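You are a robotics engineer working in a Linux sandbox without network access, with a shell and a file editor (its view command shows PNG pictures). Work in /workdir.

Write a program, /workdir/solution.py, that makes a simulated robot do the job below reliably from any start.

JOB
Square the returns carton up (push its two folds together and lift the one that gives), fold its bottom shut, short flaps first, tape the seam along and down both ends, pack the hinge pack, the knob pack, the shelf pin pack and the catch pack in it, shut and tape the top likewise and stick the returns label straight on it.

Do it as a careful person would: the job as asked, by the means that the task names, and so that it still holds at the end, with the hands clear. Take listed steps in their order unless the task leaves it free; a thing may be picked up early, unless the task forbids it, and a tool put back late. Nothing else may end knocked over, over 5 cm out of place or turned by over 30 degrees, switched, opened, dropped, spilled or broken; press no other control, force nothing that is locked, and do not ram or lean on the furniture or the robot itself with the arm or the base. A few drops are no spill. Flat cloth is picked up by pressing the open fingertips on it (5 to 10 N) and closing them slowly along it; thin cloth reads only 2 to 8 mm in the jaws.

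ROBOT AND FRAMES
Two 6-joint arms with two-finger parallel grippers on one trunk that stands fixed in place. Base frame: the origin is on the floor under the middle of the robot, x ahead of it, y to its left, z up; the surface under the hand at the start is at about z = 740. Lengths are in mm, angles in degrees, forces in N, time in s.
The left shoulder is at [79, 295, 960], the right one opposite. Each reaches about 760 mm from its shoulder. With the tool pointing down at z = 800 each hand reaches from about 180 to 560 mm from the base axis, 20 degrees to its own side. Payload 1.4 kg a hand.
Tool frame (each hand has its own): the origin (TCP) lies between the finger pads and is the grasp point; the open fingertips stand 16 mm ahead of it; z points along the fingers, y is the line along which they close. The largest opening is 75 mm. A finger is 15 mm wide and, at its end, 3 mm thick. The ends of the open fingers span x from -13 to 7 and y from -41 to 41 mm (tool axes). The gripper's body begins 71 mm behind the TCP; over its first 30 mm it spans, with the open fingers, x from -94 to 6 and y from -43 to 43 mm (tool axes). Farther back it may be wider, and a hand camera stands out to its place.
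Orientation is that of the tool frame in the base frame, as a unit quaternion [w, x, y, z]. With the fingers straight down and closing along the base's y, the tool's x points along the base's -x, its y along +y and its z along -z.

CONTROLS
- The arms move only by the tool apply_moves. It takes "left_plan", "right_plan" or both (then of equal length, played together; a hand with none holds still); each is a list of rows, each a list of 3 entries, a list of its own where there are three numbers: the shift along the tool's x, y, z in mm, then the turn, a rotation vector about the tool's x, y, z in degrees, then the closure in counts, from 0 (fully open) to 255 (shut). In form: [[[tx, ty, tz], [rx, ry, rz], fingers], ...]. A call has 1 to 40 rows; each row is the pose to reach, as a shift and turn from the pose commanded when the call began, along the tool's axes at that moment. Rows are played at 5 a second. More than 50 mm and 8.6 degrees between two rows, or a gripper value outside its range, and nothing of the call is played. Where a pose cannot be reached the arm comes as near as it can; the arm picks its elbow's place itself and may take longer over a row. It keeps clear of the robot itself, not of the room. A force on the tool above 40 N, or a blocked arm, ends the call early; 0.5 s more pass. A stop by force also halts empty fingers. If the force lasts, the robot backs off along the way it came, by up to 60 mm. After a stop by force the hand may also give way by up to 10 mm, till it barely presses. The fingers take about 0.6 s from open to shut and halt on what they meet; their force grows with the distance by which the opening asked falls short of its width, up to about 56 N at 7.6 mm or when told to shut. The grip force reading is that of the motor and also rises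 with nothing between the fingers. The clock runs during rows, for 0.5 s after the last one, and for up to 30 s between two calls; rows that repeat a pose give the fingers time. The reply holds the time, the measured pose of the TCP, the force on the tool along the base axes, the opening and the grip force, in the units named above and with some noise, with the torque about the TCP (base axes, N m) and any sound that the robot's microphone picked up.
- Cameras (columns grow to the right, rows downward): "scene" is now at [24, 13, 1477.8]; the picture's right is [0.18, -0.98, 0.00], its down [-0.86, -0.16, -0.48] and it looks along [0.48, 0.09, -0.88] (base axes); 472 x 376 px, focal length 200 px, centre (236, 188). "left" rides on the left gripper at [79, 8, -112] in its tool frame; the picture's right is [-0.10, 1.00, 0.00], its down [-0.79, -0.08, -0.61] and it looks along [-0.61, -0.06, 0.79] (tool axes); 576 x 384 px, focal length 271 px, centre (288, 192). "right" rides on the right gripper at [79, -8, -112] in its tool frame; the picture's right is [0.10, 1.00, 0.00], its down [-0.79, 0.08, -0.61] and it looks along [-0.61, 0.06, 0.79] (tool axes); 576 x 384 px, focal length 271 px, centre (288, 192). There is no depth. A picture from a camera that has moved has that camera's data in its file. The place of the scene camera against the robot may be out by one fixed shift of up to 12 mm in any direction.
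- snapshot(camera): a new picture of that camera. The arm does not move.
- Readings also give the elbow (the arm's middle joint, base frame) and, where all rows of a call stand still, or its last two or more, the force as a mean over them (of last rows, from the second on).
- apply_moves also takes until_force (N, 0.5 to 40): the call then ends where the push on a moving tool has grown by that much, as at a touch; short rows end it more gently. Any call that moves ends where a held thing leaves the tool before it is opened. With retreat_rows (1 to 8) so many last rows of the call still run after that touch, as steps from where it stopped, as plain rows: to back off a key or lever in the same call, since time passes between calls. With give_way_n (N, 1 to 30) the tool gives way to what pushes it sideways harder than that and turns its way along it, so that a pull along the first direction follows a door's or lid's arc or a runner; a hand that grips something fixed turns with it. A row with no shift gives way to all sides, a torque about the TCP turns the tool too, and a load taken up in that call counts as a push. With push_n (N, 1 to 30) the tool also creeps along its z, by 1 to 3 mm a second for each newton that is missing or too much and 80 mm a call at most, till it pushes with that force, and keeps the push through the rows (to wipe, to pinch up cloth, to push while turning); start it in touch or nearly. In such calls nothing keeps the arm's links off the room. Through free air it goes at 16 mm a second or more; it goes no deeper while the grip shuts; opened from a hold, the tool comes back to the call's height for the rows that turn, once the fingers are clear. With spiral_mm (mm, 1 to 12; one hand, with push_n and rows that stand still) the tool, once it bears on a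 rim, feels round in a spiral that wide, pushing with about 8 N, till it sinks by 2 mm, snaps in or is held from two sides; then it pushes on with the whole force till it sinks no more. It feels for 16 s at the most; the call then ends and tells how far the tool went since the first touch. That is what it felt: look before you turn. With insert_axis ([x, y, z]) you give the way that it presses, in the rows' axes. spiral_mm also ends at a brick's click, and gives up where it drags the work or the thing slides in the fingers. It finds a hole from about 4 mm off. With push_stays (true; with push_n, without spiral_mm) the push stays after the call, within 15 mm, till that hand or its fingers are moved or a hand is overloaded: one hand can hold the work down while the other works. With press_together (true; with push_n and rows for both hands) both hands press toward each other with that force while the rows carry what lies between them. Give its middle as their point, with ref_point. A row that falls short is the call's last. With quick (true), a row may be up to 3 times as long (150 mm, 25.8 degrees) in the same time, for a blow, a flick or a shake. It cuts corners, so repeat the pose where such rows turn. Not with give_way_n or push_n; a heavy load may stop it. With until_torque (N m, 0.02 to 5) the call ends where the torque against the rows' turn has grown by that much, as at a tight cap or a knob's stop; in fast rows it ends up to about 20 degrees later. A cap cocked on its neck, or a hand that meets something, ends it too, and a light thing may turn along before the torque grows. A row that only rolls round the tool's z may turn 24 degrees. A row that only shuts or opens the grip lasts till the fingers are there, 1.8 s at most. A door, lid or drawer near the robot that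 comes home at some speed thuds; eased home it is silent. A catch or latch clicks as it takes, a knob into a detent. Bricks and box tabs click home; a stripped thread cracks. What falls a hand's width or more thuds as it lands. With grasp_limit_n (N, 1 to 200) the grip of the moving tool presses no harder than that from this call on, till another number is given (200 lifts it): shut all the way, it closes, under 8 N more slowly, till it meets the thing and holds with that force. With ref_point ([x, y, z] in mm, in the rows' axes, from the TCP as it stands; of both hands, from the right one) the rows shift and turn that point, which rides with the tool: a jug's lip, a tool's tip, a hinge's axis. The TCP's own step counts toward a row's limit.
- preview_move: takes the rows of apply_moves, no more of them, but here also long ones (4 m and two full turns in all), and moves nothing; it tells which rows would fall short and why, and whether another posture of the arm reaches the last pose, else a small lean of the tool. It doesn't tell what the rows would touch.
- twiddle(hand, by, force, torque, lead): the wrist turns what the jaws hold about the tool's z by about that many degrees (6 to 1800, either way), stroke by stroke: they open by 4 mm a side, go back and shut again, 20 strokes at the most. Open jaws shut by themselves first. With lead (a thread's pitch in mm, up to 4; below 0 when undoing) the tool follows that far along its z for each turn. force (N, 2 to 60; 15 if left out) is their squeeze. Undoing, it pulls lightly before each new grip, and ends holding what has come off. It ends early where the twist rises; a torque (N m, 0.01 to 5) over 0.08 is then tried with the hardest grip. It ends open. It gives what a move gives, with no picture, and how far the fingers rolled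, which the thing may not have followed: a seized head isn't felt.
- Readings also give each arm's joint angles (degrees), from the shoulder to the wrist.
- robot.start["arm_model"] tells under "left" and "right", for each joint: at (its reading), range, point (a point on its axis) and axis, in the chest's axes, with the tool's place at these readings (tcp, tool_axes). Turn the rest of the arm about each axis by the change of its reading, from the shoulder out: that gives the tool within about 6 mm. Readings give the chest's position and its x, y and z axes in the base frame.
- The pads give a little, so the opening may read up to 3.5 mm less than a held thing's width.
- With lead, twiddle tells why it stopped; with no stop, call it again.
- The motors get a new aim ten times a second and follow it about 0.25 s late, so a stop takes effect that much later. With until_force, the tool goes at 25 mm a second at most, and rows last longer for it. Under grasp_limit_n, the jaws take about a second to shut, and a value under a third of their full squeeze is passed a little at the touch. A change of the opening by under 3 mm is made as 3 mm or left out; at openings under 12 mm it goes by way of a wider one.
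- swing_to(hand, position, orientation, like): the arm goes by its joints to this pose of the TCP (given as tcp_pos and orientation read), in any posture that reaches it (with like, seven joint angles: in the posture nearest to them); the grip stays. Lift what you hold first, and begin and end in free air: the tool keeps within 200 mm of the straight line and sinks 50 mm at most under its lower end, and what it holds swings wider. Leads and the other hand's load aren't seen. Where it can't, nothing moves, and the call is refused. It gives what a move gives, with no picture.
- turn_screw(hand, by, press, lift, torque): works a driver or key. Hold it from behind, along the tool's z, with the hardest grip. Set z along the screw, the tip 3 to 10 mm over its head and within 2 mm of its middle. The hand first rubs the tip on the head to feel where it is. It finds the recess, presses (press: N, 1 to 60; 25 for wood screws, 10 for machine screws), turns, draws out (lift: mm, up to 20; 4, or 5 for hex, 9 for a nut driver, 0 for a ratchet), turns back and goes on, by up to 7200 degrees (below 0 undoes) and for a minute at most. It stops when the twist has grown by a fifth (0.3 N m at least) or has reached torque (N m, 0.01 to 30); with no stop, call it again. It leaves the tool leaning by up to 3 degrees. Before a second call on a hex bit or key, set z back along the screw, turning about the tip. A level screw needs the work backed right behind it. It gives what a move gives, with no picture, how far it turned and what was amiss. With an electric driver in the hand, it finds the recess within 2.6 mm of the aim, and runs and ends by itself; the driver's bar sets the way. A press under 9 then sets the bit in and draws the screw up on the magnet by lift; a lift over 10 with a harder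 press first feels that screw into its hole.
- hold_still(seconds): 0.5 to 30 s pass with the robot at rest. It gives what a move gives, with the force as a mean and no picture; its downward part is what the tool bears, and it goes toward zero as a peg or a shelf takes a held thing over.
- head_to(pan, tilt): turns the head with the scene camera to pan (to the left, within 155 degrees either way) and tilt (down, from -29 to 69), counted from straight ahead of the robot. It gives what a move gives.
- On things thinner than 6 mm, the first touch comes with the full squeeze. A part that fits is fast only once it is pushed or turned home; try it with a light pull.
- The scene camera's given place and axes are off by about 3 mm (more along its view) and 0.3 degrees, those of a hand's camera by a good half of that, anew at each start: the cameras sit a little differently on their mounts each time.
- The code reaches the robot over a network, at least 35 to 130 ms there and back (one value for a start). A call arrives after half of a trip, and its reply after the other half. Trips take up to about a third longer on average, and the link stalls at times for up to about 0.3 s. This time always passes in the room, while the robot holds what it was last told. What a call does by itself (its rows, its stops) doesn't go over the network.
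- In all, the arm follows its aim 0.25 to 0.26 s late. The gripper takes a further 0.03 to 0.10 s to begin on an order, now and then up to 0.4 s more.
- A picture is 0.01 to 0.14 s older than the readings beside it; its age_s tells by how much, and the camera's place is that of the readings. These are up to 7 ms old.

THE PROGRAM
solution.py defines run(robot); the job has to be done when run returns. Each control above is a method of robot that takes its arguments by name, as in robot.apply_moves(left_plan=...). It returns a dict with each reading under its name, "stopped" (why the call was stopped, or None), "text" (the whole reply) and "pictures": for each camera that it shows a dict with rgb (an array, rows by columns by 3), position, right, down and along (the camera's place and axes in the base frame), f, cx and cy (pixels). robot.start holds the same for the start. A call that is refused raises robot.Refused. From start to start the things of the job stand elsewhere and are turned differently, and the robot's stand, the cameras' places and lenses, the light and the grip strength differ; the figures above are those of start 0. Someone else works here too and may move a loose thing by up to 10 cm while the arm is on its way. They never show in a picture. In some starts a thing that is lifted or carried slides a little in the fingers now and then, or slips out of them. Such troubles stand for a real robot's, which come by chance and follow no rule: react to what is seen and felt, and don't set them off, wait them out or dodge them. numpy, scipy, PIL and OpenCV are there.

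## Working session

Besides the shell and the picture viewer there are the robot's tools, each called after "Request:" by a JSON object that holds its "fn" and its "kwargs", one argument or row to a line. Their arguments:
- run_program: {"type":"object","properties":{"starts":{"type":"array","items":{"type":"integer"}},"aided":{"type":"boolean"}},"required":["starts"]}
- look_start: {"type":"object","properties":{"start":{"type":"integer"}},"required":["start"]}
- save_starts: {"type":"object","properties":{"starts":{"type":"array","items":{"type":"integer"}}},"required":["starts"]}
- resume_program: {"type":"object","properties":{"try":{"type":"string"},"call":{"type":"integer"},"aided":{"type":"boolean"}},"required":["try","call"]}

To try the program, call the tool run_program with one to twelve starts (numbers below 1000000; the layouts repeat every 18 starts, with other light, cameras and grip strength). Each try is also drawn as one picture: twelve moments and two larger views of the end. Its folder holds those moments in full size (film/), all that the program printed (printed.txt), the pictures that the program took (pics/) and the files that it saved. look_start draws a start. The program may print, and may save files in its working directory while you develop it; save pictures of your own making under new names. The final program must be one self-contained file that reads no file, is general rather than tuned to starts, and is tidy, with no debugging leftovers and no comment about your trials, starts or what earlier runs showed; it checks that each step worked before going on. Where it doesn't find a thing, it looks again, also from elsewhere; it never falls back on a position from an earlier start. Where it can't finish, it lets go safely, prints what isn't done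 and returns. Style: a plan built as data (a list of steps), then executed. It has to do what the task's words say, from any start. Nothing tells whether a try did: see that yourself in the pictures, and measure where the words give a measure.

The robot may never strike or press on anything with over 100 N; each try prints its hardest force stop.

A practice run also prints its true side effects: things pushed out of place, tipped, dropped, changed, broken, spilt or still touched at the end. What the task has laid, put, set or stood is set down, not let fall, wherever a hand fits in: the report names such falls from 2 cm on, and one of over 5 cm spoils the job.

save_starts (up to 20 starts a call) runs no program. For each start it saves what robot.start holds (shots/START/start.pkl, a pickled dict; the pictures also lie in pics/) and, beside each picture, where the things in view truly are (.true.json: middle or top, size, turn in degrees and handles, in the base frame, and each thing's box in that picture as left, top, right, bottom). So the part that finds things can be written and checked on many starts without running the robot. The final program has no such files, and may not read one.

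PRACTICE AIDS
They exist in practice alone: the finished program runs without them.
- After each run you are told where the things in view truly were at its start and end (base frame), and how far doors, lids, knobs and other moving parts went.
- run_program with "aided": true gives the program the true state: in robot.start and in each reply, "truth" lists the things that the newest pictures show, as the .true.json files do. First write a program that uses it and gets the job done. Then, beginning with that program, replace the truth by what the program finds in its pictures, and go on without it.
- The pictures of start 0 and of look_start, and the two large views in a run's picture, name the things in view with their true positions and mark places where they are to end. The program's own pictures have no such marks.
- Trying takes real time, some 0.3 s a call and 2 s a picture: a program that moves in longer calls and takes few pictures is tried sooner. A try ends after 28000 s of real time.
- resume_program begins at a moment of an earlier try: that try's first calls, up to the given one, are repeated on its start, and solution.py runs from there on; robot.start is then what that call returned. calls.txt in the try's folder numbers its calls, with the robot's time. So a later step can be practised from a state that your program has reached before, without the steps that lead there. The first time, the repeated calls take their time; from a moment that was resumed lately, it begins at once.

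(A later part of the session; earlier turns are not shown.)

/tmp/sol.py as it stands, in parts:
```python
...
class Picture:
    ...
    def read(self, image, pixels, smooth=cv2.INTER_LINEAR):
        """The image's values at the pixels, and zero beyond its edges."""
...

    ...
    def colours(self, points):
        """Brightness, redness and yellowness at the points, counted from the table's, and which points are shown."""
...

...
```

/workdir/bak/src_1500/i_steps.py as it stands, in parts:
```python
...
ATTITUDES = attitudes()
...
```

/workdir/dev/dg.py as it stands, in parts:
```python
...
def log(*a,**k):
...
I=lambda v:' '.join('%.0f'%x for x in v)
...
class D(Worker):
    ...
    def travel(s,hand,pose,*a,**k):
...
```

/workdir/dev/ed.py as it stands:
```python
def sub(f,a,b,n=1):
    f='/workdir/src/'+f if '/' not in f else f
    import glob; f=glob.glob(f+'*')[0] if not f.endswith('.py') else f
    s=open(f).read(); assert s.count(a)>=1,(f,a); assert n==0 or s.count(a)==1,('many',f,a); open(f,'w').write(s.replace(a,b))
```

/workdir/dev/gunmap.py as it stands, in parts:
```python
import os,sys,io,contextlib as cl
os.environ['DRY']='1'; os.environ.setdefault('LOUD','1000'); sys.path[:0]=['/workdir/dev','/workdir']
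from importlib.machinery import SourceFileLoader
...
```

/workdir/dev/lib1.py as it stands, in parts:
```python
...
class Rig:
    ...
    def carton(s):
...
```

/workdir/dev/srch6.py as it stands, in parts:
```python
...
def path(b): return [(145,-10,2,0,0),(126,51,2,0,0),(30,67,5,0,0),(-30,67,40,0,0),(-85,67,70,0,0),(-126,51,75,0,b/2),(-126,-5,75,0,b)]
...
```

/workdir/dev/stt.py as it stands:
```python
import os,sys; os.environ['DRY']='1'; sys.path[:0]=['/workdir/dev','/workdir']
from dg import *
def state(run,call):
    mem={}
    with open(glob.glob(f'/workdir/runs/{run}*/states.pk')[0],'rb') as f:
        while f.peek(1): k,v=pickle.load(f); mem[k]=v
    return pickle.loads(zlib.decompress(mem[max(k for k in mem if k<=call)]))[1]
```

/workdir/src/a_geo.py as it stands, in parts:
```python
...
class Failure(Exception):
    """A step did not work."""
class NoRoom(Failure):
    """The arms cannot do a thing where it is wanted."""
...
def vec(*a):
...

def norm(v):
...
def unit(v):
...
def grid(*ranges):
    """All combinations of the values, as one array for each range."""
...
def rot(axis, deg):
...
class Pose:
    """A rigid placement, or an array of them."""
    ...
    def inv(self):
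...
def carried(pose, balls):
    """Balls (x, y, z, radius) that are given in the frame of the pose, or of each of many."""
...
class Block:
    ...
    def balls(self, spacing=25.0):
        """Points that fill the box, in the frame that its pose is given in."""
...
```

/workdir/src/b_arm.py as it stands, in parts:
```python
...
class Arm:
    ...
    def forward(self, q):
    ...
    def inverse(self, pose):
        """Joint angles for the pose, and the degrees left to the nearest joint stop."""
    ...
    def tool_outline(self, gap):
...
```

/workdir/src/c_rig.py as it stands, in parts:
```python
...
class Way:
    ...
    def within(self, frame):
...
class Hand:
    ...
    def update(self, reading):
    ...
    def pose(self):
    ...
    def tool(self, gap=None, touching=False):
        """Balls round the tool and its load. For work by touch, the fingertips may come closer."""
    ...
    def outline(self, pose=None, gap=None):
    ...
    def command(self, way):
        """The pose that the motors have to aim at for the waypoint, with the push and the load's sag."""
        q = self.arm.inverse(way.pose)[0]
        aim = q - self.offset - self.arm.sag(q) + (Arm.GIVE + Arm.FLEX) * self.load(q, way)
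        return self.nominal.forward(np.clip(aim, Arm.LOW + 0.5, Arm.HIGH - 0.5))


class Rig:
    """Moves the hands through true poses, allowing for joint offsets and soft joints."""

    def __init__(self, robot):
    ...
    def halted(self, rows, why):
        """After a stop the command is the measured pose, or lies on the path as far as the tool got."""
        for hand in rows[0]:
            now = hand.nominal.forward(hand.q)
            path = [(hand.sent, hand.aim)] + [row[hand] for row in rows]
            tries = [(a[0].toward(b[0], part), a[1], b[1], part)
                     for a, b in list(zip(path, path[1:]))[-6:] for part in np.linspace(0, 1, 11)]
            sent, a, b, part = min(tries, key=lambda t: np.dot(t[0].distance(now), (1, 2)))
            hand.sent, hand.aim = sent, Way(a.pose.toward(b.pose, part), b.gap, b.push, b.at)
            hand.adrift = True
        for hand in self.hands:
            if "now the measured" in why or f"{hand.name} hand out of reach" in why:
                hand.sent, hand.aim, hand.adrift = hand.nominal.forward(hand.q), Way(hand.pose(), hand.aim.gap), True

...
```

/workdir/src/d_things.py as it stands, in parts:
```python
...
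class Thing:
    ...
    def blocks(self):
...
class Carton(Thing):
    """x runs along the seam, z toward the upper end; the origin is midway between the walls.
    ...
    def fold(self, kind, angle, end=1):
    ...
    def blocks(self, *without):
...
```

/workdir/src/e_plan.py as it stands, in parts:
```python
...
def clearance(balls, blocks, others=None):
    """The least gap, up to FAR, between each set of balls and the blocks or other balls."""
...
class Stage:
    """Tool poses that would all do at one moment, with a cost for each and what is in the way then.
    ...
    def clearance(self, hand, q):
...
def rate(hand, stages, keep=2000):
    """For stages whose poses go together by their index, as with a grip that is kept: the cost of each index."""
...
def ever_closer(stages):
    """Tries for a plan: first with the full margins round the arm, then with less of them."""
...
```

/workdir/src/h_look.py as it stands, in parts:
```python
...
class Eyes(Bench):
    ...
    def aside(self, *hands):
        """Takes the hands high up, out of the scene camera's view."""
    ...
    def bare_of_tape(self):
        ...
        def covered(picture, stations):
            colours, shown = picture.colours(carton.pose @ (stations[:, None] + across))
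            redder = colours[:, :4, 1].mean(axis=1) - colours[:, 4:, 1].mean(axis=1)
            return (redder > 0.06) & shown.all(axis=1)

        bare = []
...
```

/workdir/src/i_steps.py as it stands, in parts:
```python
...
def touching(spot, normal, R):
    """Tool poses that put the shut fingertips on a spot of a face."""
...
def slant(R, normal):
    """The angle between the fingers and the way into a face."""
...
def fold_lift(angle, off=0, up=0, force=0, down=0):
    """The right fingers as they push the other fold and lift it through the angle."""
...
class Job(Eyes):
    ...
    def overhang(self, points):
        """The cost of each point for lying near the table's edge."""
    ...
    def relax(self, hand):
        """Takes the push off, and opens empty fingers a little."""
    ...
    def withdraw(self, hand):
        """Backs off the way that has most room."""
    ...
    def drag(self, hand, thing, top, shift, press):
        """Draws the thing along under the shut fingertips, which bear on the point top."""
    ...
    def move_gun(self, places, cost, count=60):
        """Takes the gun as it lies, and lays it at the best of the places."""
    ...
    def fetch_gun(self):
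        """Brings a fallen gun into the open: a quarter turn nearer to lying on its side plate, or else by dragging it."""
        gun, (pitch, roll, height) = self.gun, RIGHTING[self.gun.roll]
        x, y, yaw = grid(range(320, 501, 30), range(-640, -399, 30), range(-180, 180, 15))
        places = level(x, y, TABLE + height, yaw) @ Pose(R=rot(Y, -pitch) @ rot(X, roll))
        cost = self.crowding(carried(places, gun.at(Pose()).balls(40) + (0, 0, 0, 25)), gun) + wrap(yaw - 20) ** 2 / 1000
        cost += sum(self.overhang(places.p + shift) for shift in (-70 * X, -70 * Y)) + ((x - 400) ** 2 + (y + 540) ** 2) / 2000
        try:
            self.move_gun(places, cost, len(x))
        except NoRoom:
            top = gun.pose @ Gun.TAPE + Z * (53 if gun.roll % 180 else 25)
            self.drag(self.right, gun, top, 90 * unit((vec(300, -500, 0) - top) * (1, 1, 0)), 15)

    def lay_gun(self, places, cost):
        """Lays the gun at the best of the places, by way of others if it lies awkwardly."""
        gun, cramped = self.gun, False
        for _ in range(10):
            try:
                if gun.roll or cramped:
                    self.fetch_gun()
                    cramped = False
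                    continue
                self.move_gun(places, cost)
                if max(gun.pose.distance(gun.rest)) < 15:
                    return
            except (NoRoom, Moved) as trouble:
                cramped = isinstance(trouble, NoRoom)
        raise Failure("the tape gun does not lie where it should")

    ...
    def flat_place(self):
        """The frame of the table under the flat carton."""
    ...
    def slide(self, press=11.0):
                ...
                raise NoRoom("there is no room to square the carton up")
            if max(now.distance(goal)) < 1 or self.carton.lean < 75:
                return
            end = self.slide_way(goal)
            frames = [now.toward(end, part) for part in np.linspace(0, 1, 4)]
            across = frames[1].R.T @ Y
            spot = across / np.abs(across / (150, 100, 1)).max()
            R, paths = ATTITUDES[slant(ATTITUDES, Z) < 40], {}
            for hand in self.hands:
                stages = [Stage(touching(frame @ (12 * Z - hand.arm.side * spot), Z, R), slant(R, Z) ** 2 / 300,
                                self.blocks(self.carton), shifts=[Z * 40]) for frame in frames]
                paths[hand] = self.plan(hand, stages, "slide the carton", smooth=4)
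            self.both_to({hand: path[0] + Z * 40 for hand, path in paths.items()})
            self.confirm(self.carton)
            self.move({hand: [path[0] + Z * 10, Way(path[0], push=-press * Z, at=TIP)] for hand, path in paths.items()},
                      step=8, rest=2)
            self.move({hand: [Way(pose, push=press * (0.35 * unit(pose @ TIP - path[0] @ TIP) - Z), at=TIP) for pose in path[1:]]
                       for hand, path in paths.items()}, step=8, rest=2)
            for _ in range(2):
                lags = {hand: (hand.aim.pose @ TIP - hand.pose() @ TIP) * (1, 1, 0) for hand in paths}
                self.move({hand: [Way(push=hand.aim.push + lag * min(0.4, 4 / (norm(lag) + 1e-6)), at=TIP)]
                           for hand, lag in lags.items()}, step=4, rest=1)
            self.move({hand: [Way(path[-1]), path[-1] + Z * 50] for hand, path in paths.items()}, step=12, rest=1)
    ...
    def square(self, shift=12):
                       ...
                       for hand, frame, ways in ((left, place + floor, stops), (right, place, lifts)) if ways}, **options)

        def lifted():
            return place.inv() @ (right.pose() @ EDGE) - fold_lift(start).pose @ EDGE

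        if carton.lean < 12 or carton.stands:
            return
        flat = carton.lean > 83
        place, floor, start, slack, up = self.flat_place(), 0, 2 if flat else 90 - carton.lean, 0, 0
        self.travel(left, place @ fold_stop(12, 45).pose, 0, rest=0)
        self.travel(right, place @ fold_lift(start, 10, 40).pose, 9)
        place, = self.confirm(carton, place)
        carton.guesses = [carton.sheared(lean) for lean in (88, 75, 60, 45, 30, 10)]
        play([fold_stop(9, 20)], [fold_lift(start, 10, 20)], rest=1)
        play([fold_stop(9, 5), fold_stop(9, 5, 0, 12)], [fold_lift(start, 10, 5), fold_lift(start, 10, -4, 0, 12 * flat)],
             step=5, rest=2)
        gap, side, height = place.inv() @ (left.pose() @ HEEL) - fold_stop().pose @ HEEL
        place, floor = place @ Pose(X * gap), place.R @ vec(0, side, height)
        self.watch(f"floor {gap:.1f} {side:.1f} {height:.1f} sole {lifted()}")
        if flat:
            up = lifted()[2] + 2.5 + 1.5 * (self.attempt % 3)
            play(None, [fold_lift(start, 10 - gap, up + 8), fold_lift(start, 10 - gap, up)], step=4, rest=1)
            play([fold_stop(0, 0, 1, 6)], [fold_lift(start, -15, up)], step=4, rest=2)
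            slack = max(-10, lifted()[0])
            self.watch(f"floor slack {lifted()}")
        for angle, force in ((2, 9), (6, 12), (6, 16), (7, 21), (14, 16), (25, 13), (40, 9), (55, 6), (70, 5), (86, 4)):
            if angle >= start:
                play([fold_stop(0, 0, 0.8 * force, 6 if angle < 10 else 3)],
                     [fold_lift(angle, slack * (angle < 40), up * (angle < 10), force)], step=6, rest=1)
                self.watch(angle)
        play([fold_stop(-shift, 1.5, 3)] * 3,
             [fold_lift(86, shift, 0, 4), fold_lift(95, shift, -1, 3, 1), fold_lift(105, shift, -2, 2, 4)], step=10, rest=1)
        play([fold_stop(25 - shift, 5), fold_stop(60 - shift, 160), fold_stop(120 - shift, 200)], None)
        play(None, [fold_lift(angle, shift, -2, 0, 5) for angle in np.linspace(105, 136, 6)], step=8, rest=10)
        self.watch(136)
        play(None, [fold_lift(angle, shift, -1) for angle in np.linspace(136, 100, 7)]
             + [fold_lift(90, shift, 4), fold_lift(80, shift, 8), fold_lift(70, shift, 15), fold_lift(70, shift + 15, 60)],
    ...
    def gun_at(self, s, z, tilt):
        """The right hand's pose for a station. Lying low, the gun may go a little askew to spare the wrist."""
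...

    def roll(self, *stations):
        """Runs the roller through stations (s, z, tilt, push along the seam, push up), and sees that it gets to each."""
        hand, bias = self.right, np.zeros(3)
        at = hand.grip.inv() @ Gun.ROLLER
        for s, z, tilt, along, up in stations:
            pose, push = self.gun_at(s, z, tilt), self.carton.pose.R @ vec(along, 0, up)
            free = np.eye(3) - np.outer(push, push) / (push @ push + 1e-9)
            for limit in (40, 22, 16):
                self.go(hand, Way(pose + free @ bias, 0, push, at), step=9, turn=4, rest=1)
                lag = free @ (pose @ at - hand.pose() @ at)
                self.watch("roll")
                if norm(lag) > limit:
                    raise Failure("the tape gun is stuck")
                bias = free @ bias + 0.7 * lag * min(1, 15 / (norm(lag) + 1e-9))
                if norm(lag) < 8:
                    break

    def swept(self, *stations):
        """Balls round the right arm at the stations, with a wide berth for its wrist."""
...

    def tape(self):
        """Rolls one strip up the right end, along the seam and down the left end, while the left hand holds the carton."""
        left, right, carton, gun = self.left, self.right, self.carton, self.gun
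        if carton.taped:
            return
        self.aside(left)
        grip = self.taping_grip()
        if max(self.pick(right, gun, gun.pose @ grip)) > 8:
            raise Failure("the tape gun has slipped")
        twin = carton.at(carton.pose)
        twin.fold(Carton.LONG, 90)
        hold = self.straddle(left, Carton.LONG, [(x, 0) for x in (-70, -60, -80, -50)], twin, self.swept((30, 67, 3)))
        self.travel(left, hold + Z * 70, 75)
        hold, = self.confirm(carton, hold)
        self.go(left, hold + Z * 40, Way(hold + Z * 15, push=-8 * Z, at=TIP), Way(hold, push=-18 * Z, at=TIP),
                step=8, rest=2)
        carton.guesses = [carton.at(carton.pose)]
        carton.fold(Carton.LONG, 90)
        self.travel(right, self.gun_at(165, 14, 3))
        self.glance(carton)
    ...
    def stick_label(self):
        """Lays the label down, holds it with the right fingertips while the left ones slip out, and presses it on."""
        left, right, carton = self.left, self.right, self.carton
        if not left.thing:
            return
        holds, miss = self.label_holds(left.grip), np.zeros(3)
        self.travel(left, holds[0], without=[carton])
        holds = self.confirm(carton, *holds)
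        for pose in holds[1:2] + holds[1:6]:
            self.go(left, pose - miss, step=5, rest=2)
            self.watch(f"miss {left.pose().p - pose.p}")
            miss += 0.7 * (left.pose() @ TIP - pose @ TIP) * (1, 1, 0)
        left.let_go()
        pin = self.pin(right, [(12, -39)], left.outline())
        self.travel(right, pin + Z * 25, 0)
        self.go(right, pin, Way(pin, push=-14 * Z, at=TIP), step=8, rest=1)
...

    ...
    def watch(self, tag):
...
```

```bash
cd /workdir; cat > /tmp/e3.py <<'EOF'
import sys; sys.path.insert(0,'/workdir/dev')
from ed import sub
sub('c_','''        for hand in self.hands:
            if "now the measured" in why or f"{hand.name} hand out of reach" in why:
                hand.sent, hand.aim, hand.adrift = hand.nominal.forward(hand.q), Way(hand.pose(), hand.aim.gap), True
''','''        for hand in self.hands:
            if "now the measured" in why:
                hand.sent, hand.aim, hand.adrift = hand.nominal.forward(hand.q), Way(hand.pose(), hand.aim.gap), True
            elif f"{hand.name} hand out of reach" in why:
                hand.aim.pose = hand.pose()
                hand.sent = hand.command(hand.aim)
''')
sub('c_','''"""After a stop the command is the measured pose, or lies on the path as far as the tool got."""''','''"""After a stop the command is the measured pose, or what it takes to hold the tool as far as it got."""''')
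sub('c_','''        return self.nominal.forward(np.clip(aim, Arm.LOW + 0.5, Arm.HIGH - 0.5))
''','''        return self.nominal.forward(np.clip(aim, Arm.LOW + 0.5, Arm.HIGH - 0.5))

    def reckoned(self, way):
        """Balls round the arm as it is commanded, which is what the robot keeps clear of the other arm."""
        return self.nominal.outline(self.nominal.inverse(self.command(way))[0], self.arm.tool_outline(self.gap))
''')
s=open('/workdir/src/i_steps.py').read()
a=s.index('    def roll(self'); b=s.index('    def tape(self)')
s=s[:a]+'''    def rolling(self, s, z, tilt, along, up):
        """The right hand's waypoint for a station at which the roller pushes so hard along the seam and upward."""
        return Way(self.gun_at(s, z, tilt), 0, self.carton.pose.R @ vec(along, 0, up), self.right.grip.inv() @ Gun.ROLLER)

    def roll(self, *stations):
        """Runs the roller through the stations, and sees that it gets to each."""
        hand, bias = self.right, np.zeros(3)
        for way in itertools.starmap(self.rolling, stations):
            free = np.eye(3) - np.outer(way.push, way.push) / (way.push @ way.push + 1e-9)
            for limit in (40, 22, 16):
                self.go(hand, way.within(Pose(free @ bias)), step=9, turn=4, rest=1)
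                lag = free @ (way.pose @ way.at - hand.pose() @ way.at)
                self.watch("roll")
                if norm(lag) > limit:
                    raise Failure("the tape gun is stuck")
                bias = free @ bias + 0.7 * lag * min(1, 15 / (norm(lag) + 1e-9))
                if norm(lag) < 8:
                    break

    def pins(self, hand, spots, others):
        """Poses in which the shut fingers bear down on one of the spots on the shut carton, best first, and their costs."""
        R = ATTITUDES[slant(ATTITUDES, Z) < 52]
        index, spot = grid(range(len(R)), range(len(spots))).astype(int)
        top = np.column_stack([spots, np.full(len(spots), 55)])
        stage = Stage(self.carton.pose @ touching(top[spot], Z, R[index]), slant(R[index], Z) ** 2 / 600,
                      self.blocks(), 0, others, shifts=[Z * 25])
        for _ in ever_closer([stage]):
            cost = rate(hand, [stage], keep=5000)
            if cost.min() < 1e3:
                best = np.argsort(cost)[:min(400, (cost < 1e3).sum())]
                return stage.poses[best], cost[best]
        raise NoRoom(f"the {hand.name} hand has no room to hold the carton")

    def pin_beside(self, stations):
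        """The waypoint in which the left hand holds the carton while the roller runs through the stations."""
        left, right, ways = self.left, self.right, [self.right.aim, *itertools.starmap(self.rolling, stations)]
        poses, cost = self.pins(left, grid((-85, -55, -20, 30), (-64, 0, 64)).T, np.vstack([right.outline(way.pose) for way in ways]))
        pins = [Way(pose, 0, -16 * Z, TIP) for pose in poses]
        gaps = clearance(np.array([left.reckoned(pin) for pin in pins]), [], np.vstack([right.reckoned(way) for way in ways]))
        return pins[(cost + np.maximum(0, 22 - gaps) ** 2 / 2).argmin()]

    def roll_down(self):
        """Presses the tape down the left end: firmly if the left hand has room to hold the carton, else lightly."""
        left = self.left
        stations = [(-126, 36, 85, 7, 0), (-126, 20, 78, 7, 0), (-126, 4, 70, 7, 0), (-126, 4, 70, 3, 0)]
        try:
            pin = self.pin_beside(stations)
            self.travel(left, pin.pose + Z * 25, 0)
            self.go(left, pin.pose, pin, step=8, rest=1)
            while stations:
                self.roll(stations[0])
                stations.pop(0)
            self.go(left, pin.pose, pin.pose + Z * 25, step=12)
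        except (NoRoom, Crossed):
            self.relax(left)
            self.withdraw(left)
        self.aside(left)
        self.roll(*[(*station[:3], 4, 0) for station in stations[:-1]])

'''+s[b:]
open('/workdir/src/i_steps.py','w').write(s)
sub('i_','''twin, self.swept((30, 67, 3)))''','''twin, right.outline(self.gun_at(30, 67, 3)))''')
sub('i_','''pin = self.pin(right, [(12, -39)], left.outline())''','''pin = self.pins(right, [(12, -39)], left.outline())[0][0]''')
sub('h_','''            redder = colours[:, :4, 1].mean(axis=1) - colours[:, 4:, 1].mean(axis=1)
            return (redder > 0.06) & shown.all(axis=1)
''','''            red = np.ma.array(colours[..., 1], mask=~shown).reshape(-1, 2, 4)
            tape, card = np.ma.median(red, axis=2).filled(0).T
            return (tape - card > 0.06) & (red.count(axis=2) >= 3).all(axis=1)
''')
sub('i_','''        place, floor, start, slack, up = self.flat_place(), 0, 2 if flat else 90 - carton.lean, 0, 0
''','''        place, floor, start, slack, up = self.flat_place(), 0, 2 if flat else 90 - carton.lean, 0, 0
        under = 0 if flat else -12
''')
sub('i_','''[fold_lift(start, 10, 5), fold_lift(start, 10, -4, 0, 12 * flat)],''','''[fold_lift(start, 10, 5), fold_lift(start, 10, under - 4, 0, 12 * flat)],''')
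sub('i_','''up * (angle < 10), force)]''','''under + up * (angle < 10), force)]''')
sub('i_','''        try:
            self.move_gun(places, cost, len(x))
        except NoRoom:
            top = gun.pose @ Gun.TAPE + Z * (53 if gun.roll % 180 else 25)
            self.drag(self.right, gun, top, 90 * unit((vec(300, -500, 0) - top) * (1, 1, 0)), 15)
''','''        if not gun.misses:
            with contextlib.suppress(NoRoom):
                return self.move_gun(places, cost, len(x))
        top, shifts = gun.pose @ Gun.TAPE + Z * (53 if gun.roll % 180 else 25), rot(Z, np.arange(0, 360, 15)) @ (90 * X)
        cost = norm(top + shifts - (300, -500, TABLE)) / 3 + self.overhang(top + shifts - 50 * X)
        for part in (0.5, 1):
            cost += np.maximum(0, 20 - clearance(carried(Pose(part * shifts, np.eye(3)[None]), gun.balls()), self.blocks(gun, self.table))) ** 2 / 8
        self.drag(self.right, gun, top, shifts[cost.argmin()], 15)
''')
sub('i_','''                if gun.roll or cramped:''','''                if gun.roll or cramped or gun.misses > 1:''')
EOF
python3 /tmp/e3.py; sed -n 85,146p src/a_geo.py; grep -n "def carried" -A8 src/a_geo.py
```

```text
    return (R @ np.asarray(v, float)[..., None])[..., 0]


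def rotvec(R):
    return np.degrees(Rotation.from_matrix(R).as_rotvec())


def from_rotvec(v):
    return Rotation.from_rotvec(np.radians(v)).as_matrix()


def axes(z, y):
    """The frame with this z axis whose y axis is nearest to y."""
    z = unit(z)
    x = unit(np.cross(y, z))
    return np.stack(np.broadcast_arrays(x, np.cross(z, x), z), axis=-1)


class Pose:
    """A rigid placement, or an array of them."""

    def __init__(self, p=(0, 0, 0), R=np.eye(3)):
        self.p, self.R = np.array(p, float), np.array(R, float)

    def __matmul__(self, other):
        if isinstance(other, Pose):
            return Pose(self @ other.p, self.R @ other.R)
        if self.R.ndim == 2:
            return np.asarray(other, float) @ self.R.T + self.p
        return spin(self.R, other) + self.p

    def __add__(self, shift):
        return Pose(self.p + shift, self.R)

    def __sub__(self, shift):
        return Pose(self.p - shift, self.R)

    def __getitem__(self, index):
        shape = np.broadcast_shapes(self.p.shape[:-1], self.R.shape[:-2])
        return Pose(np.broadcast_to(self.p, shape + (3,))[index], np.broadcast_to(self.R, shape + (3, 3))[index])

    @property
    def yaw(self):
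        return heading(self.R[..., 0])

    def inv(self):
        back = np.swapaxes(self.R, -1, -2)
        return Pose(-spin(back, self.p), back)

    def turned(self, axis, deg, about):
        R = rot(axis, deg)
        return Pose(about + spin(R, self.p - about), R @ self.R)

    def toward(self, other, part, point=(0, 0, 0)):
        """Part of the way to the other pose; the given point of the frame goes straight."""
        R = self.R @ from_rotvec(rotvec(self.R.T @ other.R) * part)
        return placed(point, (self @ point) * (1 - part) + (other @ point) * part, R)

    def distance(self, other):
        return norm(self.p - other.p), norm(rotvec(self.R.T @ other.R))


161:def carried(pose, balls):
162-    """Balls (x, y, z, radius) that are given in the frame of the pose, or of each of many."""
163-    points = balls[:, :3] @ np.swapaxes(pose.R, -1, -2) + pose.p[..., None, :]
164-    return np.concatenate([points, np.broadcast_to(balls[:, 3:], points.shape[:-1] + (1,))], axis=-1)
165-
166-
167-class Block:
168-    """An oriented box. With more than four sides it looks like the cylinder along z that fits in it."""
169-
```

```bash
cd /workdir; sed -i 's/Pose(part \* shifts, np.eye(3)\[None\])/Pose(part * shifts)/' src/i_steps.py; cat > /tmp/an6.py <<'EOF'
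import sys,re,glob; sys.path.insert(0,'/workdir/dev')
from stt import *
sts=[(-126, 36, 85, 7, 0), (-126, 20, 78, 7, 0), (-126, 4, 70, 7, 0), (-126, 4, 70, 3, 0)]
for run in sorted(glob.glob('/workdir/runs/133*')):
    Lg=open(run+'/log.txt').read()
    for m in re.finditer(r'(\d+) roll true [^\n]*aim -1[34]\d \S+ [34]\d [^\n]*\n      slip',Lg):
        c=int(m.group(1)); S=state(run.split('/')[-1],c); g=Job.__new__(Job); vars(g).update(S); R,L=g.right,g.left
        t=time.time(); pin=g.pin_beside(sts); t=time.time()-t
        bl=L.reckoned(pin); n=len(L.arm.tool_outline(0)); br=np.vstack([R.reckoned(g.rolling(*s)) for s in sts]); d=norm(bl[:,None,:3]-br[:,:3])-bl[:,None,3]-br[:,3]; x=d.argmin()
        tr=clearance(L.arm.outline(L.arm.inverse(pin.pose)[0],L.tool(0,True)),[],np.vstack([R.outline(g.gun_at(*s[:3])) for s in sts]))
        print(run[-3:],c,f'{d.min():.0f}({x//d.shape[1]-n},{x%d.shape[1]%len(bl)-n}) true {tr:.0f} spot',I((g.carton.pose.inv()@(pin.pose@TIP))[:2]),'slant %.0f room %.0f t %.1f'%(slant(pin.pose.R,Z),L.arm.inverse(pin.pose)[1],t))
EOF
python3 /tmp/an6.py
```

```text
101 245 25(6,13) true 18 spot -55 0 slant 30 room 39 t 2.1
101 328 22(6,14) true 2 spot -85 -0 slant 30 room 16 t 1.6
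105 277 18(5,13) true 11 spot -55 0 slant 30 room 41 t 2.2
105 642 21(5,14) true 9 spot -85 64 slant 30 room 29 t 1.7
106 270 19(7,14) true 10 spot -55 -64 slant 50 room 53 t 1.3
106 683 19(5,14) true 10 spot -55 64 slant 50 room 36 t 1.6
t75 288 8(5,14) true 2 spot -85 0 slant 30 room 25 t 1.4
t75 642 19(-1,-173) true 6 spot -85 64 slant 40 room 52 t 2.0
t97 257 11(6,14) true 8 spot -55 -64 slant 40 room 51 t 1.5
t97 356 7(7,14) true 9 spot -55 -64 slant 40 room 55 t 1.2
t97 820 28(6,4) true 6 spot -55 64 slant 50 room 50 t 1.8
t98 244 18(5,13) true 12 spot -55 0 slant 30 room 19 t 2.3
t98 655 15(5,14) true 10 spot -55 64 slant 50 room 35 t 1.7
t99 321 31(1,14) true 9 spot -85 64 slant 40 room 36 t 2.3
t99 726 20(5,14) true 12 spot -20 64 slant 50 room 47 t 1.7
t99 816 30(5,14) true 3 spot -85 64 slant 40 room 43 t 1.4
```

```bash
cd /workdir; cat > /tmp/e4.py <<'EOF'
import sys; sys.path.insert(0,'/workdir/dev')
from ed import sub
sub('i_','''        self.roll_down()
        self.go(right, self.gun_at(-140, 6, 55), self.gun_at(-175, 22, 40), step=15, turn=6)
        carton.fold(Carton.SHORT, 90), carton.fold(Carton.LONG, 90)
        carton.taped = True
        self.go(right, self.gun_at(-175, 100, 30), step=15, turn=6, rest=1)
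        self.put(right, gun.rest)
''','''        self.roll_down()
        self.cut_off()
''')
sub('i_','''    def tape(self):
''','''    def cut_off(self):
        """Tips the blade into the tape, and lays the gun down."""
        hand, carton = self.right, self.carton
        self.go(hand, self.gun_at(-140, 6, 55), self.gun_at(-175, 22, 40), step=15, turn=6)
        carton.fold(Carton.SHORT, 90), carton.fold(Carton.LONG, 90)
        carton.taped = True
        self.go(hand, self.gun_at(-175, 100, 30), step=15, turn=6, rest=1)
        self.put(hand, self.gun.rest)

    def tape(self):
''')
EOF
python3 /tmp/e4.py; PRE='g.roll_down(); g.cut_off(); g.inspect_tape(); print("TAPED")' ./mk 133_start101 245 99 99; cat solution.py
```

```text
import sys; sys.path.insert(0,'/workdir/dev')
from dg import *
def run(robot):
    g=D(robot); L,R=g.hands; g.watching=False; g.cheat=False
    g.resume('133_start101',245); L,R=g.hands
    g.roll_down(); g.cut_off(); g.inspect_tape(); print("TAPED")
    steps(g,99,99)
    
    away(g)
```

Request:
{"fn": "resume_program", "kwargs": {
  "try": "133_start101",
  "call": 245,
  "aided": true
}}

```text
start 101: the program ran to its end; ended at 504 s after 34 calls; force stops 0; side effects: none; picture: runs/134_start101/film.png
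truly, at the start (base frame, mm): returns carton middle [361.0, -55.0, 742.0], turned -93.0 degrees; hinge pack middle [291.0, 230.0, 760.0], turned -175.0 degrees; returns carton inside top [314.0, -52.0, 823.0], turned -93.0 degrees; knob pack middle [292.0, 341.0, 759.0], turned -166.0 degrees; shelf pin pack middle [344.0, 143.0, 755.0], turned -167.0 degrees; catch pack middle [419.0, 300.0, 757.0], turned 14.0 degrees; returns label middle [549.0, 181.0, 815.0], turned -72.0 degrees; returns carton left bottom flap middle [273.0, -20.0, 748.0], turned to 0.0 degrees (shut 90.0, open 0.0); returns carton front bottom flap middle [267.0, -50.0, 742.0], turned to 0.0 degrees (shut 90.0, open 0.0); returns carton left wall middle [362.0, -25.0, 748.0], turned to 2.0 degrees (shut 90.0, open 0.0); returns carton back bottom flap middle [258.0, -209.0, 751.0], turned to 0.0 degrees (shut 90.0, open 0.0); returns carton left top flap middle [452.0, -30.0, 748.0], turned to 0.0 degrees (shut 90.0, open 0.0); returns carton back wall middle [352.0, -215.0, 751.0], turned to 178.0 degrees (shut 90.0, open 0.0); returns carton front top flap middle [454.0, -60.0, 742.0], turned to 0.0 degrees (shut 90.0, open 0.0); label feeder middle [574.0, 189.0, 777.0], turned -72.0 degrees; returns carton back top flap middle [445.0, -220.0, 751.0], turned to 0.0 degrees (shut 90.0, open 0.0)
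truly, at the end (base frame, mm): returns carton middle [371.0, -140.0, 874.0], turned -87.0 degrees; returns carton inside top [453.0, -136.0, 921.0], turned -87.0 degrees; returns carton front bottom flap middle [412.0, -138.0, 927.0], turned to 90.3 degrees (shut 90.0, open 0.0)
truly, parts that move: returns carton left bottom flap turns from 90 (shut) to 0 (open) degrees: 0 at the start, 0 to 127.3 on the way, 90 at the end; returns carton front bottom flap turns from 90 (shut) to 0 (open) degrees: 0 at the start, -5 to 90.3 on the way, 90.3 at the end; returns carton left wall turns from 90 (shut) to 0 (open) degrees: 2 at the start, 2 to 135 on the way, 89.9 at the end; returns carton back bottom flap turns from 90 (shut) to 0 (open) degrees: 0 at the start, -15.3 to 90.3 on the way, 90.3 at the end; returns carton left top flap turns from 90 (shut) to 0 (open) degrees: 0 at the start, 0 to 0 on the way, 0 at the end; returns carton back wall turns from 90 (shut) to 0 (open) degrees: 178 at the start, 45 to 178 on the way, 90.1 at the end; returns carton front top flap turns from 90 (shut) to 0 (open) degrees: 0 at the start, -2.3 to 3.2 on the way, -0.3 at the end; returns carton back top flap turns from 90 (shut) to 0 (open) degrees: 0 at the start, -0.5 to 3.9 on the way, 1.4 at the end
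```

```bash
cd /workdir; ./lg
```

```text
/workdir/runs/134_start101
    TEXT 248 ['heard: rip']
   249 roll true -125 -5 30 t84 | fk -125 2 33 t84 | aim -126 -0 36 F -13 3 -5 c 1 -1 -1
   251 roll true -124 -5 22 t78 | fk -125 3 24 t79 | aim -126 0 20 F -10 3 -5 c 1 -2 -1
    TEXT 252 ['heard: rip']
   253 roll true -123 -7 6 t71 | fk -122 1 9 t71 | aim -126 0 4 F -12 2 -5 c 4 -2 -1
   255 roll true -122 -7 6 t71 | fk -120 -1 7 t72 | aim -126 0 4 F 0 -1 -5 c 4 -2 -1
    TEXT 259 ['heard: snap']
   look 263 sr 0.76 tape g 350 -666 834 y19 ERR 0 1 -2|-2 2 -1 tilt3 moved 6 2
      slip 5 3 gap 21.8/52
   look 270 s 0.76 carton 456 -135 875 y-87 [0 90 90 74 71] moved 13 0
TAPED
STEP 15 take the hands away 276
== aside at call 277, clock 501, real 100, cpu 5
END 277 501 done
```

```bash
cd /workdir; PRE='old=Way(L.aim.pose,0,L.aim.push,TIP); g.pin_beside=lambda s:old; g.roll_down(); g.cut_off(); g.inspect_tape(); print("TAPED")' ./mk 133_start101 249 99 99
```

```text
(no output)
```

Request:
{"fn": "resume_program", "kwargs": {
  "try": "133_start101",
  "call": 249,
  "aided": true
}}

```text
start 101: the program crashed; ended at 446 s after 1 calls; force stops 0; side effects: rc gun is still touched; picture: runs/135_start101/film.png
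truly, at the start (base frame, mm): returns carton middle [361.0, -55.0, 742.0], turned -93.0 degrees; hinge pack middle [291.0, 230.0, 760.0], turned -175.0 degrees; returns carton inside top [314.0, -52.0, 823.0], turned -93.0 degrees; knob pack middle [292.0, 341.0, 759.0], turned -166.0 degrees; shelf pin pack middle [344.0, 143.0, 755.0], turned -167.0 degrees; catch pack middle [419.0, 300.0, 757.0], turned 14.0 degrees; returns label middle [549.0, 181.0, 815.0], turned -72.0 degrees; returns carton left bottom flap middle [273.0, -20.0, 748.0], turned to 0.0 degrees (shut 90.0, open 0.0); returns carton front bottom flap middle [267.0, -50.0, 742.0], turned to 0.0 degrees (shut 90.0, open 0.0); returns carton left wall middle [362.0, -25.0, 748.0], turned to 2.0 degrees (shut 90.0, open 0.0); returns carton back bottom flap middle [258.0, -209.0, 751.0], turned to 0.0 degrees (shut 90.0, open 0.0); returns carton left top flap middle [452.0, -30.0, 748.0], turned to 0.0 degrees (shut 90.0, open 0.0); returns carton back wall middle [352.0, -215.0, 751.0], turned to 178.0 degrees (shut 90.0, open 0.0); returns carton front top flap middle [454.0, -60.0, 742.0], turned to 0.0 degrees (shut 90.0, open 0.0); label feeder middle [574.0, 189.0, 777.0], turned -72.0 degrees; returns carton back top flap middle [445.0, -220.0, 751.0], turned to 0.0 degrees (shut 90.0, open 0.0)
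truly, at the end (base frame, mm): returns carton middle [371.0, -127.0, 874.0], turned -86.0 degrees; hinge pack middle [291.0, 230.0, 760.0], turned -175.0 degrees; returns carton inside top [452.0, -122.0, 921.0], turned -86.0 degrees; knob pack middle [292.0, 341.0, 759.0], turned -166.0 degrees; shelf pin pack middle [344.0, 143.0, 755.0], turned -167.0 degrees; catch pack middle [419.0, 300.0, 757.0], turned 14.0 degrees; returns label middle [549.0, 181.0, 815.0], turned -72.0 degrees; red tape gun middle [436.0, 146.0, 978.0], turned -88.0 degrees; returns carton front bottom flap middle [411.0, -124.0, 927.0], turned to 90.3 degrees (shut 90.0, open 0.0); returns carton back bottom flap middle [493.0, -119.0, 927.0], turned to 90.3 degrees (shut 90.0, open 0.0); returns carton front top flap middle [371.0, -127.0, 780.0], turned to 0.1 degrees (shut 90.0, open 0.0); label feeder middle [574.0, 189.0, 777.0], turned -72.0 degrees; carton leaflet middle [747.0, -166.0, 873.0], turned -82.0 degrees
truly, parts that move: returns carton left bottom flap turns from 90 (shut) to 0 (open) degrees: 0 at the start, 0 to 90 on the way, 90 at the end; returns carton front bottom flap turns from 90 (shut) to 0 (open) degrees: 0 at the start, 0 to 90.3 on the way, 90.3 at the end; returns carton left wall turns from 90 (shut) to 0 (open) degrees: 2 at the start, 2 to 2 on the way, 2 at the end; returns carton back bottom flap turns from 90 (shut) to 0 (open) degrees: 0 at the start, 0 to 90.3 on the way, 90.3 at the end; returns carton left top flap turns from 90 (shut) to 0 (open) degrees: 0 at the start, 0 to 0 on the way, 0 at the end; returns carton back wall turns from 90 (shut) to 0 (open) degrees: 178 at the start, 178 to 178 on the way, 178 at the end; returns carton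 front top flap turns from 90 (shut) to 0 (open) degrees: 0 at the start, 0 to 0.1 on the way, 0.1 at the end; returns carton back top flap turns from 90 (shut) to 0 (open) degrees: 0 at the start, 0 to 0 on the way, 0 at the end
Traceback (most recent call last):
  File "solution.py", line 6, in run
    old=Way(L.aim.pose,0,L.aim.push,TIP); g.pin_beside=lambda s:old; g.roll_down(); g.cut_off(); g.inspect_tape(); print("TAPED")
                                                                     ~~~~~~~~~~~^^
  File "/workdir/src/i_steps.py", line 865, in roll_down
    self.travel(left, pin.pose + Z * 25, 0)
    ~~~~~~~~~~~^^^^^^^^^^^^^^^^^^^^^^^^^^^^
  File "/workdir/dev/dg.py", line 145, in travel
    try: super().travel(hand,pose,*a,**k)
         ~~~~~~~~~~~~~~^^^^^^^^^^^^^^^^^^
  File "/workdir/src/e_plan.py", line 201, in travel
    self.play({hand: ways}, {})
    ~~~~~~~~~^^^^^^^^^^^^^^^^^^
  File "/workdir/dev/dg.py", line 116, in play
    s.keep()
    ~~~~~~^^
  File "/workdir/dev/dg.py", line 63, in keep
    s.mem[s.robot.n]=zlib.compress(pickle.dumps((s.robot.truth,{k:v for k,v in s.__dict__.items() if k not in s.SKIP})))
                                   ~~~~~~~~~~~~^^^^^^^^^^^^^^^^^^^^^^^^^^^^^^^^^^^^^^^^^^^^^^^^^^^^^^^^^^^^^^^^^^^^^^^^
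AttributeError: Can't get local object 'run.<locals>.<lambda>'
```

```bash
cd /workdir; ./lg; ./mk 133_start68 104 2 4
```

```text
/workdir/runs/135_start101cat: /workdir/runs/135_start101/log.txt: No such file or directory
```

Request:
{"fn": "resume_program", "kwargs": {
  "try": "133_start68",
  "call": 104,
  "aided": true
}}

```text
start 68: the program ran to its end; ended at 595 s after 168 calls; force stops 1, the hardest at 40 N; side effects: none; picture: runs/136_start68/film.png
truly, at the start (base frame, mm): returns carton middle [373.0, -15.0, 742.0], turned -86.0 degrees; hinge pack middle [339.0, 206.0, 760.0], turned -103.0 degrees; returns carton inside top [326.0, -18.0, 823.0], turned -86.0 degrees; knob pack middle [315.0, 393.0, 759.0], turned 15.0 degrees; shelf pin pack middle [447.0, 179.0, 755.0], turned -89.0 degrees; catch pack middle [496.0, 285.0, 757.0], turned -33.0 degrees; returns label middle [565.0, 155.0, 815.0], turned -82.0 degrees; returns carton front bottom flap middle [279.0, -21.0, 742.0], turned to 0.0 degrees (shut 90.0, open 0.0); returns carton left bottom flap middle [281.0, 9.0, 748.0], turned to 0.0 degrees (shut 90.0, open 0.0); returns carton left wall middle [371.0, 15.0, 748.0], turned to 2.0 degrees (shut 90.0, open 0.0); returns carton back bottom flap middle [290.0, -181.0, 751.0], turned to 0.0 degrees (shut 90.0, open 0.0); returns carton back wall middle [384.0, -175.0, 751.0], turned to 178.0 degrees (shut 90.0, open 0.0); returns carton left top flap middle [461.0, 21.0, 748.0], turned to 0.0 degrees (shut 90.0, open 0.0); returns carton front top flap middle [467.0, -9.0, 742.0], turned to 0.0 degrees (shut 90.0, open 0.0); returns carton back top flap middle [477.0, -168.0, 751.0], turned to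 0.0 degrees (shut 90.0, open 0.0); label feeder middle [591.0, 159.0, 777.0], turned -82.0 degrees
truly, at the end (base frame, mm): returns carton right bottom flap middle [453.0, -232.0, 964.0], turned to -1.2 degrees (shut 90.0, open 0.0); returns carton front bottom flap middle [363.0, -123.0, 968.0], turned to 0.8 degrees (shut 90.0, open 0.0); returns carton back bottom flap middle [530.0, -116.0, 968.0], turned to -5.9 degrees (shut 90.0, open 0.0)
truly, parts that move: returns carton front bottom flap turns from 90 (shut) to 0 (open) degrees: 0 at the start, 0 to 4.3 on the way, 0.8 at the end; returns carton left bottom flap turns from 90 (shut) to 0 (open) degrees: 0 at the start, 0 to 2.4 on the way, 1.3 at the end; returns carton left wall turns from 90 (shut) to 0 (open) degrees: 2 at the start, 2 to 135 on the way, 90.6 at the end; returns carton back bottom flap turns from 90 (shut) to 0 (open) degrees: 0 at the start, -15 to 1.6 on the way, -5.9 at the end; returns carton back wall turns from 90 (shut) to 0 (open) degrees: 178 at the start, 45 to 178 on the way, 92.2 at the end; returns carton left top flap turns from 90 (shut) to 0 (open) degrees: 0 at the start, 0 to 1.4 on the way, 1.2 at the end; returns carton front top flap turns from 90 (shut) to 0 (open) degrees: 0 at the start, 0 to 1.3 on the way, 1.3 at the end; returns carton back top flap turns from 90 (shut) to 0 (open) degrees: 0 at the start, -0.1 to 0.1 on the way, -0.1 at the end
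```

```bash
cd /workdir; ./lg
```

```text
/workdir/runs/136_start68
STEP 2 square the carton up 104
   look 105 s 0.76 carton 377 -150 784 y-99 [57 0 0 0 0] moved 1 0
== slide at call 105, clock 226, real 2, cpu 1
   look 110 slr 0.77 carton 374 -149 788 y-99 [54 0 0 0 0] ERR -1 -1 -3|-1 0 -0 [-1 0 0 -0 -1] moved 6 0
   ## floor -15.2 -4.1 -2.3 sole [ 26.8   0.2 -15.1] F 0 0 9 | 0 0 1
   look 123 slr 0.71 carton 398 -46 794 y-104 [49 0 0 0 0] ERR -0 -2 -2|-1 0 0 [-1 0 0 -0 -1] moved 51 5
square the carton up: the carton has not stayed square
   look 130 s 0.78 carton 400 -47 791 y-104 [50 0 0 0 0] moved 4 0
   ## floor leans 49:0.74 -8:0.31 11:0.34 34:0.46 46:0.69 49:0.74 49:0.73 F -0 0 -2 | -1 -2 -2
   look 139 lrs 0.74 carton 398 -47 794 y-104 [49 0 0 0 0] moved 4 0
== recovered at call 139, clock 319, real 120, cpu 23
   look 140 s 0.78 carton 400 -47 791 y-104 [50 0 0 0 0] moved 4 0
== slide at call 140, clock 319, real 122, cpu 23
   look 145 slr 0.76 carton 398 -46 794 y-104 [49 0 0 0 0] ERR -1 -2 -2|-1 0 0 [-1 0 0 -0 -1] moved 4 0
   ## floor 3.2 4.9 16.8 sole [  8.6  -1.1 -16.9] F -2 -2 17 | 0 -0 1
   look 157 slr 0.74 carton 395 -15 822 y-113 [3 0 0 0 0] ERR -1 -3 -1|-1 0 1 [-1 1 -1 -0 0] moved 19 9
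== square at call 157, clock 360, real 182, cpu 25
STEP 3 stand it bottom up 157
  grip l stand the carton up: cost 47 room 7 14 17 18 18 39 39 36 28 7 clear 26 13 22 15 14 14 14 13 12 40
   NOWAY from 293 302 1303 room 28 {}
   NOWAY to 283 87 904 room 7 {}
stand it bottom up: no free way for the left hand
   look 166 s 0.80 carton 396 -17 822 y-114 [3 0 0 0 0] moved 2 1
   ## floor leans 4:0.74 4:0.74 4:0.74 16:0.63 22:0.60 38:0.30 59:0.31 F 0 1 -1 | -0 2 -2
   look 175 lrs 0.74 carton 395 -14 823 y-113 [4 0 0 0 0] moved 3 1
== recovered at call 175, clock 399, real 224, cpu 33
  plan l turn the carton: cost 49 room 9 9 16 22 32 38 39 35 31 33 33 clear 13 13 10 9 8 8 8 13 16 16 16
   look 180 slr 0.77 carton 394 -14 824 y-114 [4 0 0 0 0] ERR -2 -2 1|-1 0 0 [0 1 -1 -0 -1] moved 2 1
   ## follows 0.59 [  1. -10.  -8.   3.   5.  -9.] F 5 6 -2 | -2 -6 -4
   ## follows 0.45 [-5. -0. 11. -3.  1.  2.] F 5 2 -2 | -3 -2 1
   NOWAY from 343 -175 834 room 30 {'carton': -8}
   NOWAY to 295 -300 1303 room 28 {}
stand it bottom up: no free way for the right hand
   NOWAY from 327 -224 861 room 29 {'carton': -1}
   NOWAY to 295 -300 1303 room 28 {}
   NOWAY from 327 -224 861 room 29 {'carton': -1}
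   NOWAY to 295 -300 1303 room 28 {}
stand it bottom up: no free way for the right hand
   look 200 s 0.68 carton 392 -42 818 y-112 [9 0 0 0 0] moved 87 18
   ## floor leans 13:0.62 1:0.58 18:0.63 23:0.74 24:0.72 34:0.49 67:0.31 F -1 0 -1 | 0 -2 -2
   look 207 lrs 0.74 carton 400 -24 817 y-113 [23 0 0 0 0] moved 19 0
== recovered at call 207, clock 478, real 320, cpu 54
  plan l turn the carton: cost 31 room 19 19 25 31 37 43 39 36 33 35 35 clear 18 18 18 18 18 18 14 14 18 18 18
   look 212 slr 0.77 carton 399 -25 817 y-113 [22 0 0 0 0] ERR -2 -4 0|-1 0 -1 [-2 1 -2 -0 0] moved 2 1
   ## follows 0.83 [ 2. -7. -4. -1. -1.  1.] F 3 11 1 | -7 -10 2
   ## follows 0.64 [  2. -13. -11.   3.   4. -10.] F 6 3 -1 | -4 -4 1
   ## follows 0.60 [-16.  -7.  -3.   2.  -1.   4.] F 5 1 -0 | -2 -2 1
   ## follows 0.66 [  6.  -2.  -1.   4.   3. -11.] F 5 -1 -1 | -0 -1 -0
   ## follows 0.63 [  4.  -5.  -1.   4.   4. -10.] F 4 1 -0 | -2 1 1
   ## follows 0.63 [  4.  -4.  -1.   5.   3. -11.] F 5 1 -1 | -1 0 0
   ## follows 0.63 [ -3.  -8.  -0.   5.   3. -11.] F 4 -0 -1 | -1 1 1
   ## follows 0.64 [ -0.  -9.   0.   6.   2. -10.] F 3 1 -2 | -2 0 1
   ## follows 0.69 [  2. -16.   5.   4.   0.  -9.] F 4 0 -1 | -2 0 1
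   ## follows 0.68 [  2. -15.   5.   4.   0.  -9.] F 3 0 -1 | 1 -0 -1
   look 238 slr 0.77 carton 402 -147 810 y-97 [32 0 0 0 0] ERR -1 -1 -2|-1 0 0 [0 1 -1 0 -1] moved 12 2
== realign at call 238, clock 515, real 378, cpu 61
   look 243 slr 0.77 carton 401 -147 810 y-97 [32 0 0 0 0] ERR -1 -1 -2|-1 0 0 [-0 1 -1 -0 -1] moved 1 0
   ## floor -11.3 -2.9 1.2 sole [ 19.8  -0.6 -13.1] F -2 2 14 | 0 0 1
   look 254 slr 0.76 carton 411 -97 823 y-98 [-1 0 0 0 0] ERR -1 -3 -1|-1 0 0 [-0 1 -1 -0 -1] moved 12 2
== square at call 254, clock 553, real 425, cpu 63
  grip l stand the carton up: cost 43 room 11 15 19 28 46 39 38 36 29 9 clear 11 13 22 15 14 14 14 13 12 40
   look 259 sl 0.73 carton 411 -97 827 y-99 [-1 0 0 0 0] ERR -1 -3 3|-1 0 -0 [-0 1 -1 -2 -1] moved 4 1
   look 269 sl 0.79 carton 436 -117 874 y-85 [3 1 0 -5 2] ERR 1 -3 -0|0 0 2 [1 2 -1 1 1] moved 6 1
== stand_up at call 269, clock 588, real 475, cpu 68
STEP 15 take the hands away 269
== aside at call 270, clock 592, real 479, cpu 68
END 270 592 done
```

```bash
cd /workdir; python3 - <<'EOF'
import pickle,sys,cv2,numpy as np
sys.path.insert(0,'/workdir/dev')
from stt import *
for c in list(range(111,119))+list(range(146,153))+list(range(244,250)):
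    S=state('136_start68',c); L,R=S['left'],S['right']
    print(c,'L',I(L.pose()@HEEL),'aim',I(L.aim.pose@HEEL),'F',I(L.force),'| R',I(R.pose()@EDGE),'aim',I(R.aim.pose@EDGE),'F',I(R.force))
EOF
```

```text
111 L 378 46 764 aim 377 44 764 F -0 1 2 | R 318 -332 856 aim 320 -329 856 F 0 -0 2
112 L 374 51 742 aim 377 44 749 F 0 0 9 | R 320 -331 821 aim 320 -329 820 F 0 0 1
113 L 367 47 742 aim 374 51 742 F -1 4 2 | R 324 -281 842 aim 325 -294 839 F 2 -4 0
114 L 368 45 743 aim 374 51 742 F -0 -0 -1 | R 332 -255 869 aim 330 -263 867 F 0 -1 -2
115 L 366 47 742 aim 374 51 742 F 0 1 0 | R 338 -220 885 aim 336 -227 886 F -1 -1 -0
116 L 370 49 741 aim 374 51 742 F 0 0 1 | R 345 -180 898 aim 343 -183 896 F -0 -1 -1
117 L 371 39 743 aim 372 39 744 F -0 7 0 | R 339 -161 894 aim 349 -143 901 F -4 -7 -0
118 L 396 157 939 aim 391 157 942 F 0 -1 -1 | R 348 -148 896 aim 349 -143 901 F -3 -1 -1
146 L 415 139 766 aim 418 140 763 F -0 0 2 | R 329 -216 870 aim 329 -216 870 F -0 -0 2
147 L 419 127 760 aim 418 140 748 F -2 -2 17 | R 327 -217 833 aim 329 -216 834 F 0 -0 1
148 L 418 122 760 aim 419 127 760 F 2 3 -1 | R 340 -171 867 aim 338 -179 866 F 1 -2 -2
149 L 416 124 760 aim 419 127 760 F -2 0 0 | R 350 -137 887 aim 347 -143 885 F -3 -2 -0
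150 L 416 124 759 aim 419 127 760 F 1 2 0 | R 360 -97 896 aim 358 -101 894 F -4 -3 -0
151 L 412 115 759 aim 416 115 762 F 3 5 -4 | R 357 -80 893 aim 368 -62 899 F -5 -7 0
152 L 454 233 959 aim 446 232 960 F -3 -0 -1 | R 363 -71 894 aim 368 -62 899 F -4 -2 -0
244 L 390 23 762 aim 394 21 760 F 1 1 1 | R 358 -304 904 aim 357 -306 899 F -0 0 1
245 L 392 24 741 aim 394 21 745 F -2 2 14 | R 357 -304 866 aim 357 -306 863 F 0 0 1
246 L 390 26 739 aim 392 24 741 F 1 7 7 | R 365 -246 881 aim 363 -254 882 F -1 -1 -2
247 L 390 25 739 aim 392 24 741 F -2 4 3 | R 370 -205 891 aim 369 -211 891 F -0 -1 -2
248 L 390 11 744 aim 390 12 742 F 1 5 -0 | R 368 -186 891 aim 373 -171 896 F -4 -6 -0
249 L 406 130 940 aim 404 131 941 F -0 0 -2 | R 373 -175 893 aim 373 -171 896 F -2 -1 1
```

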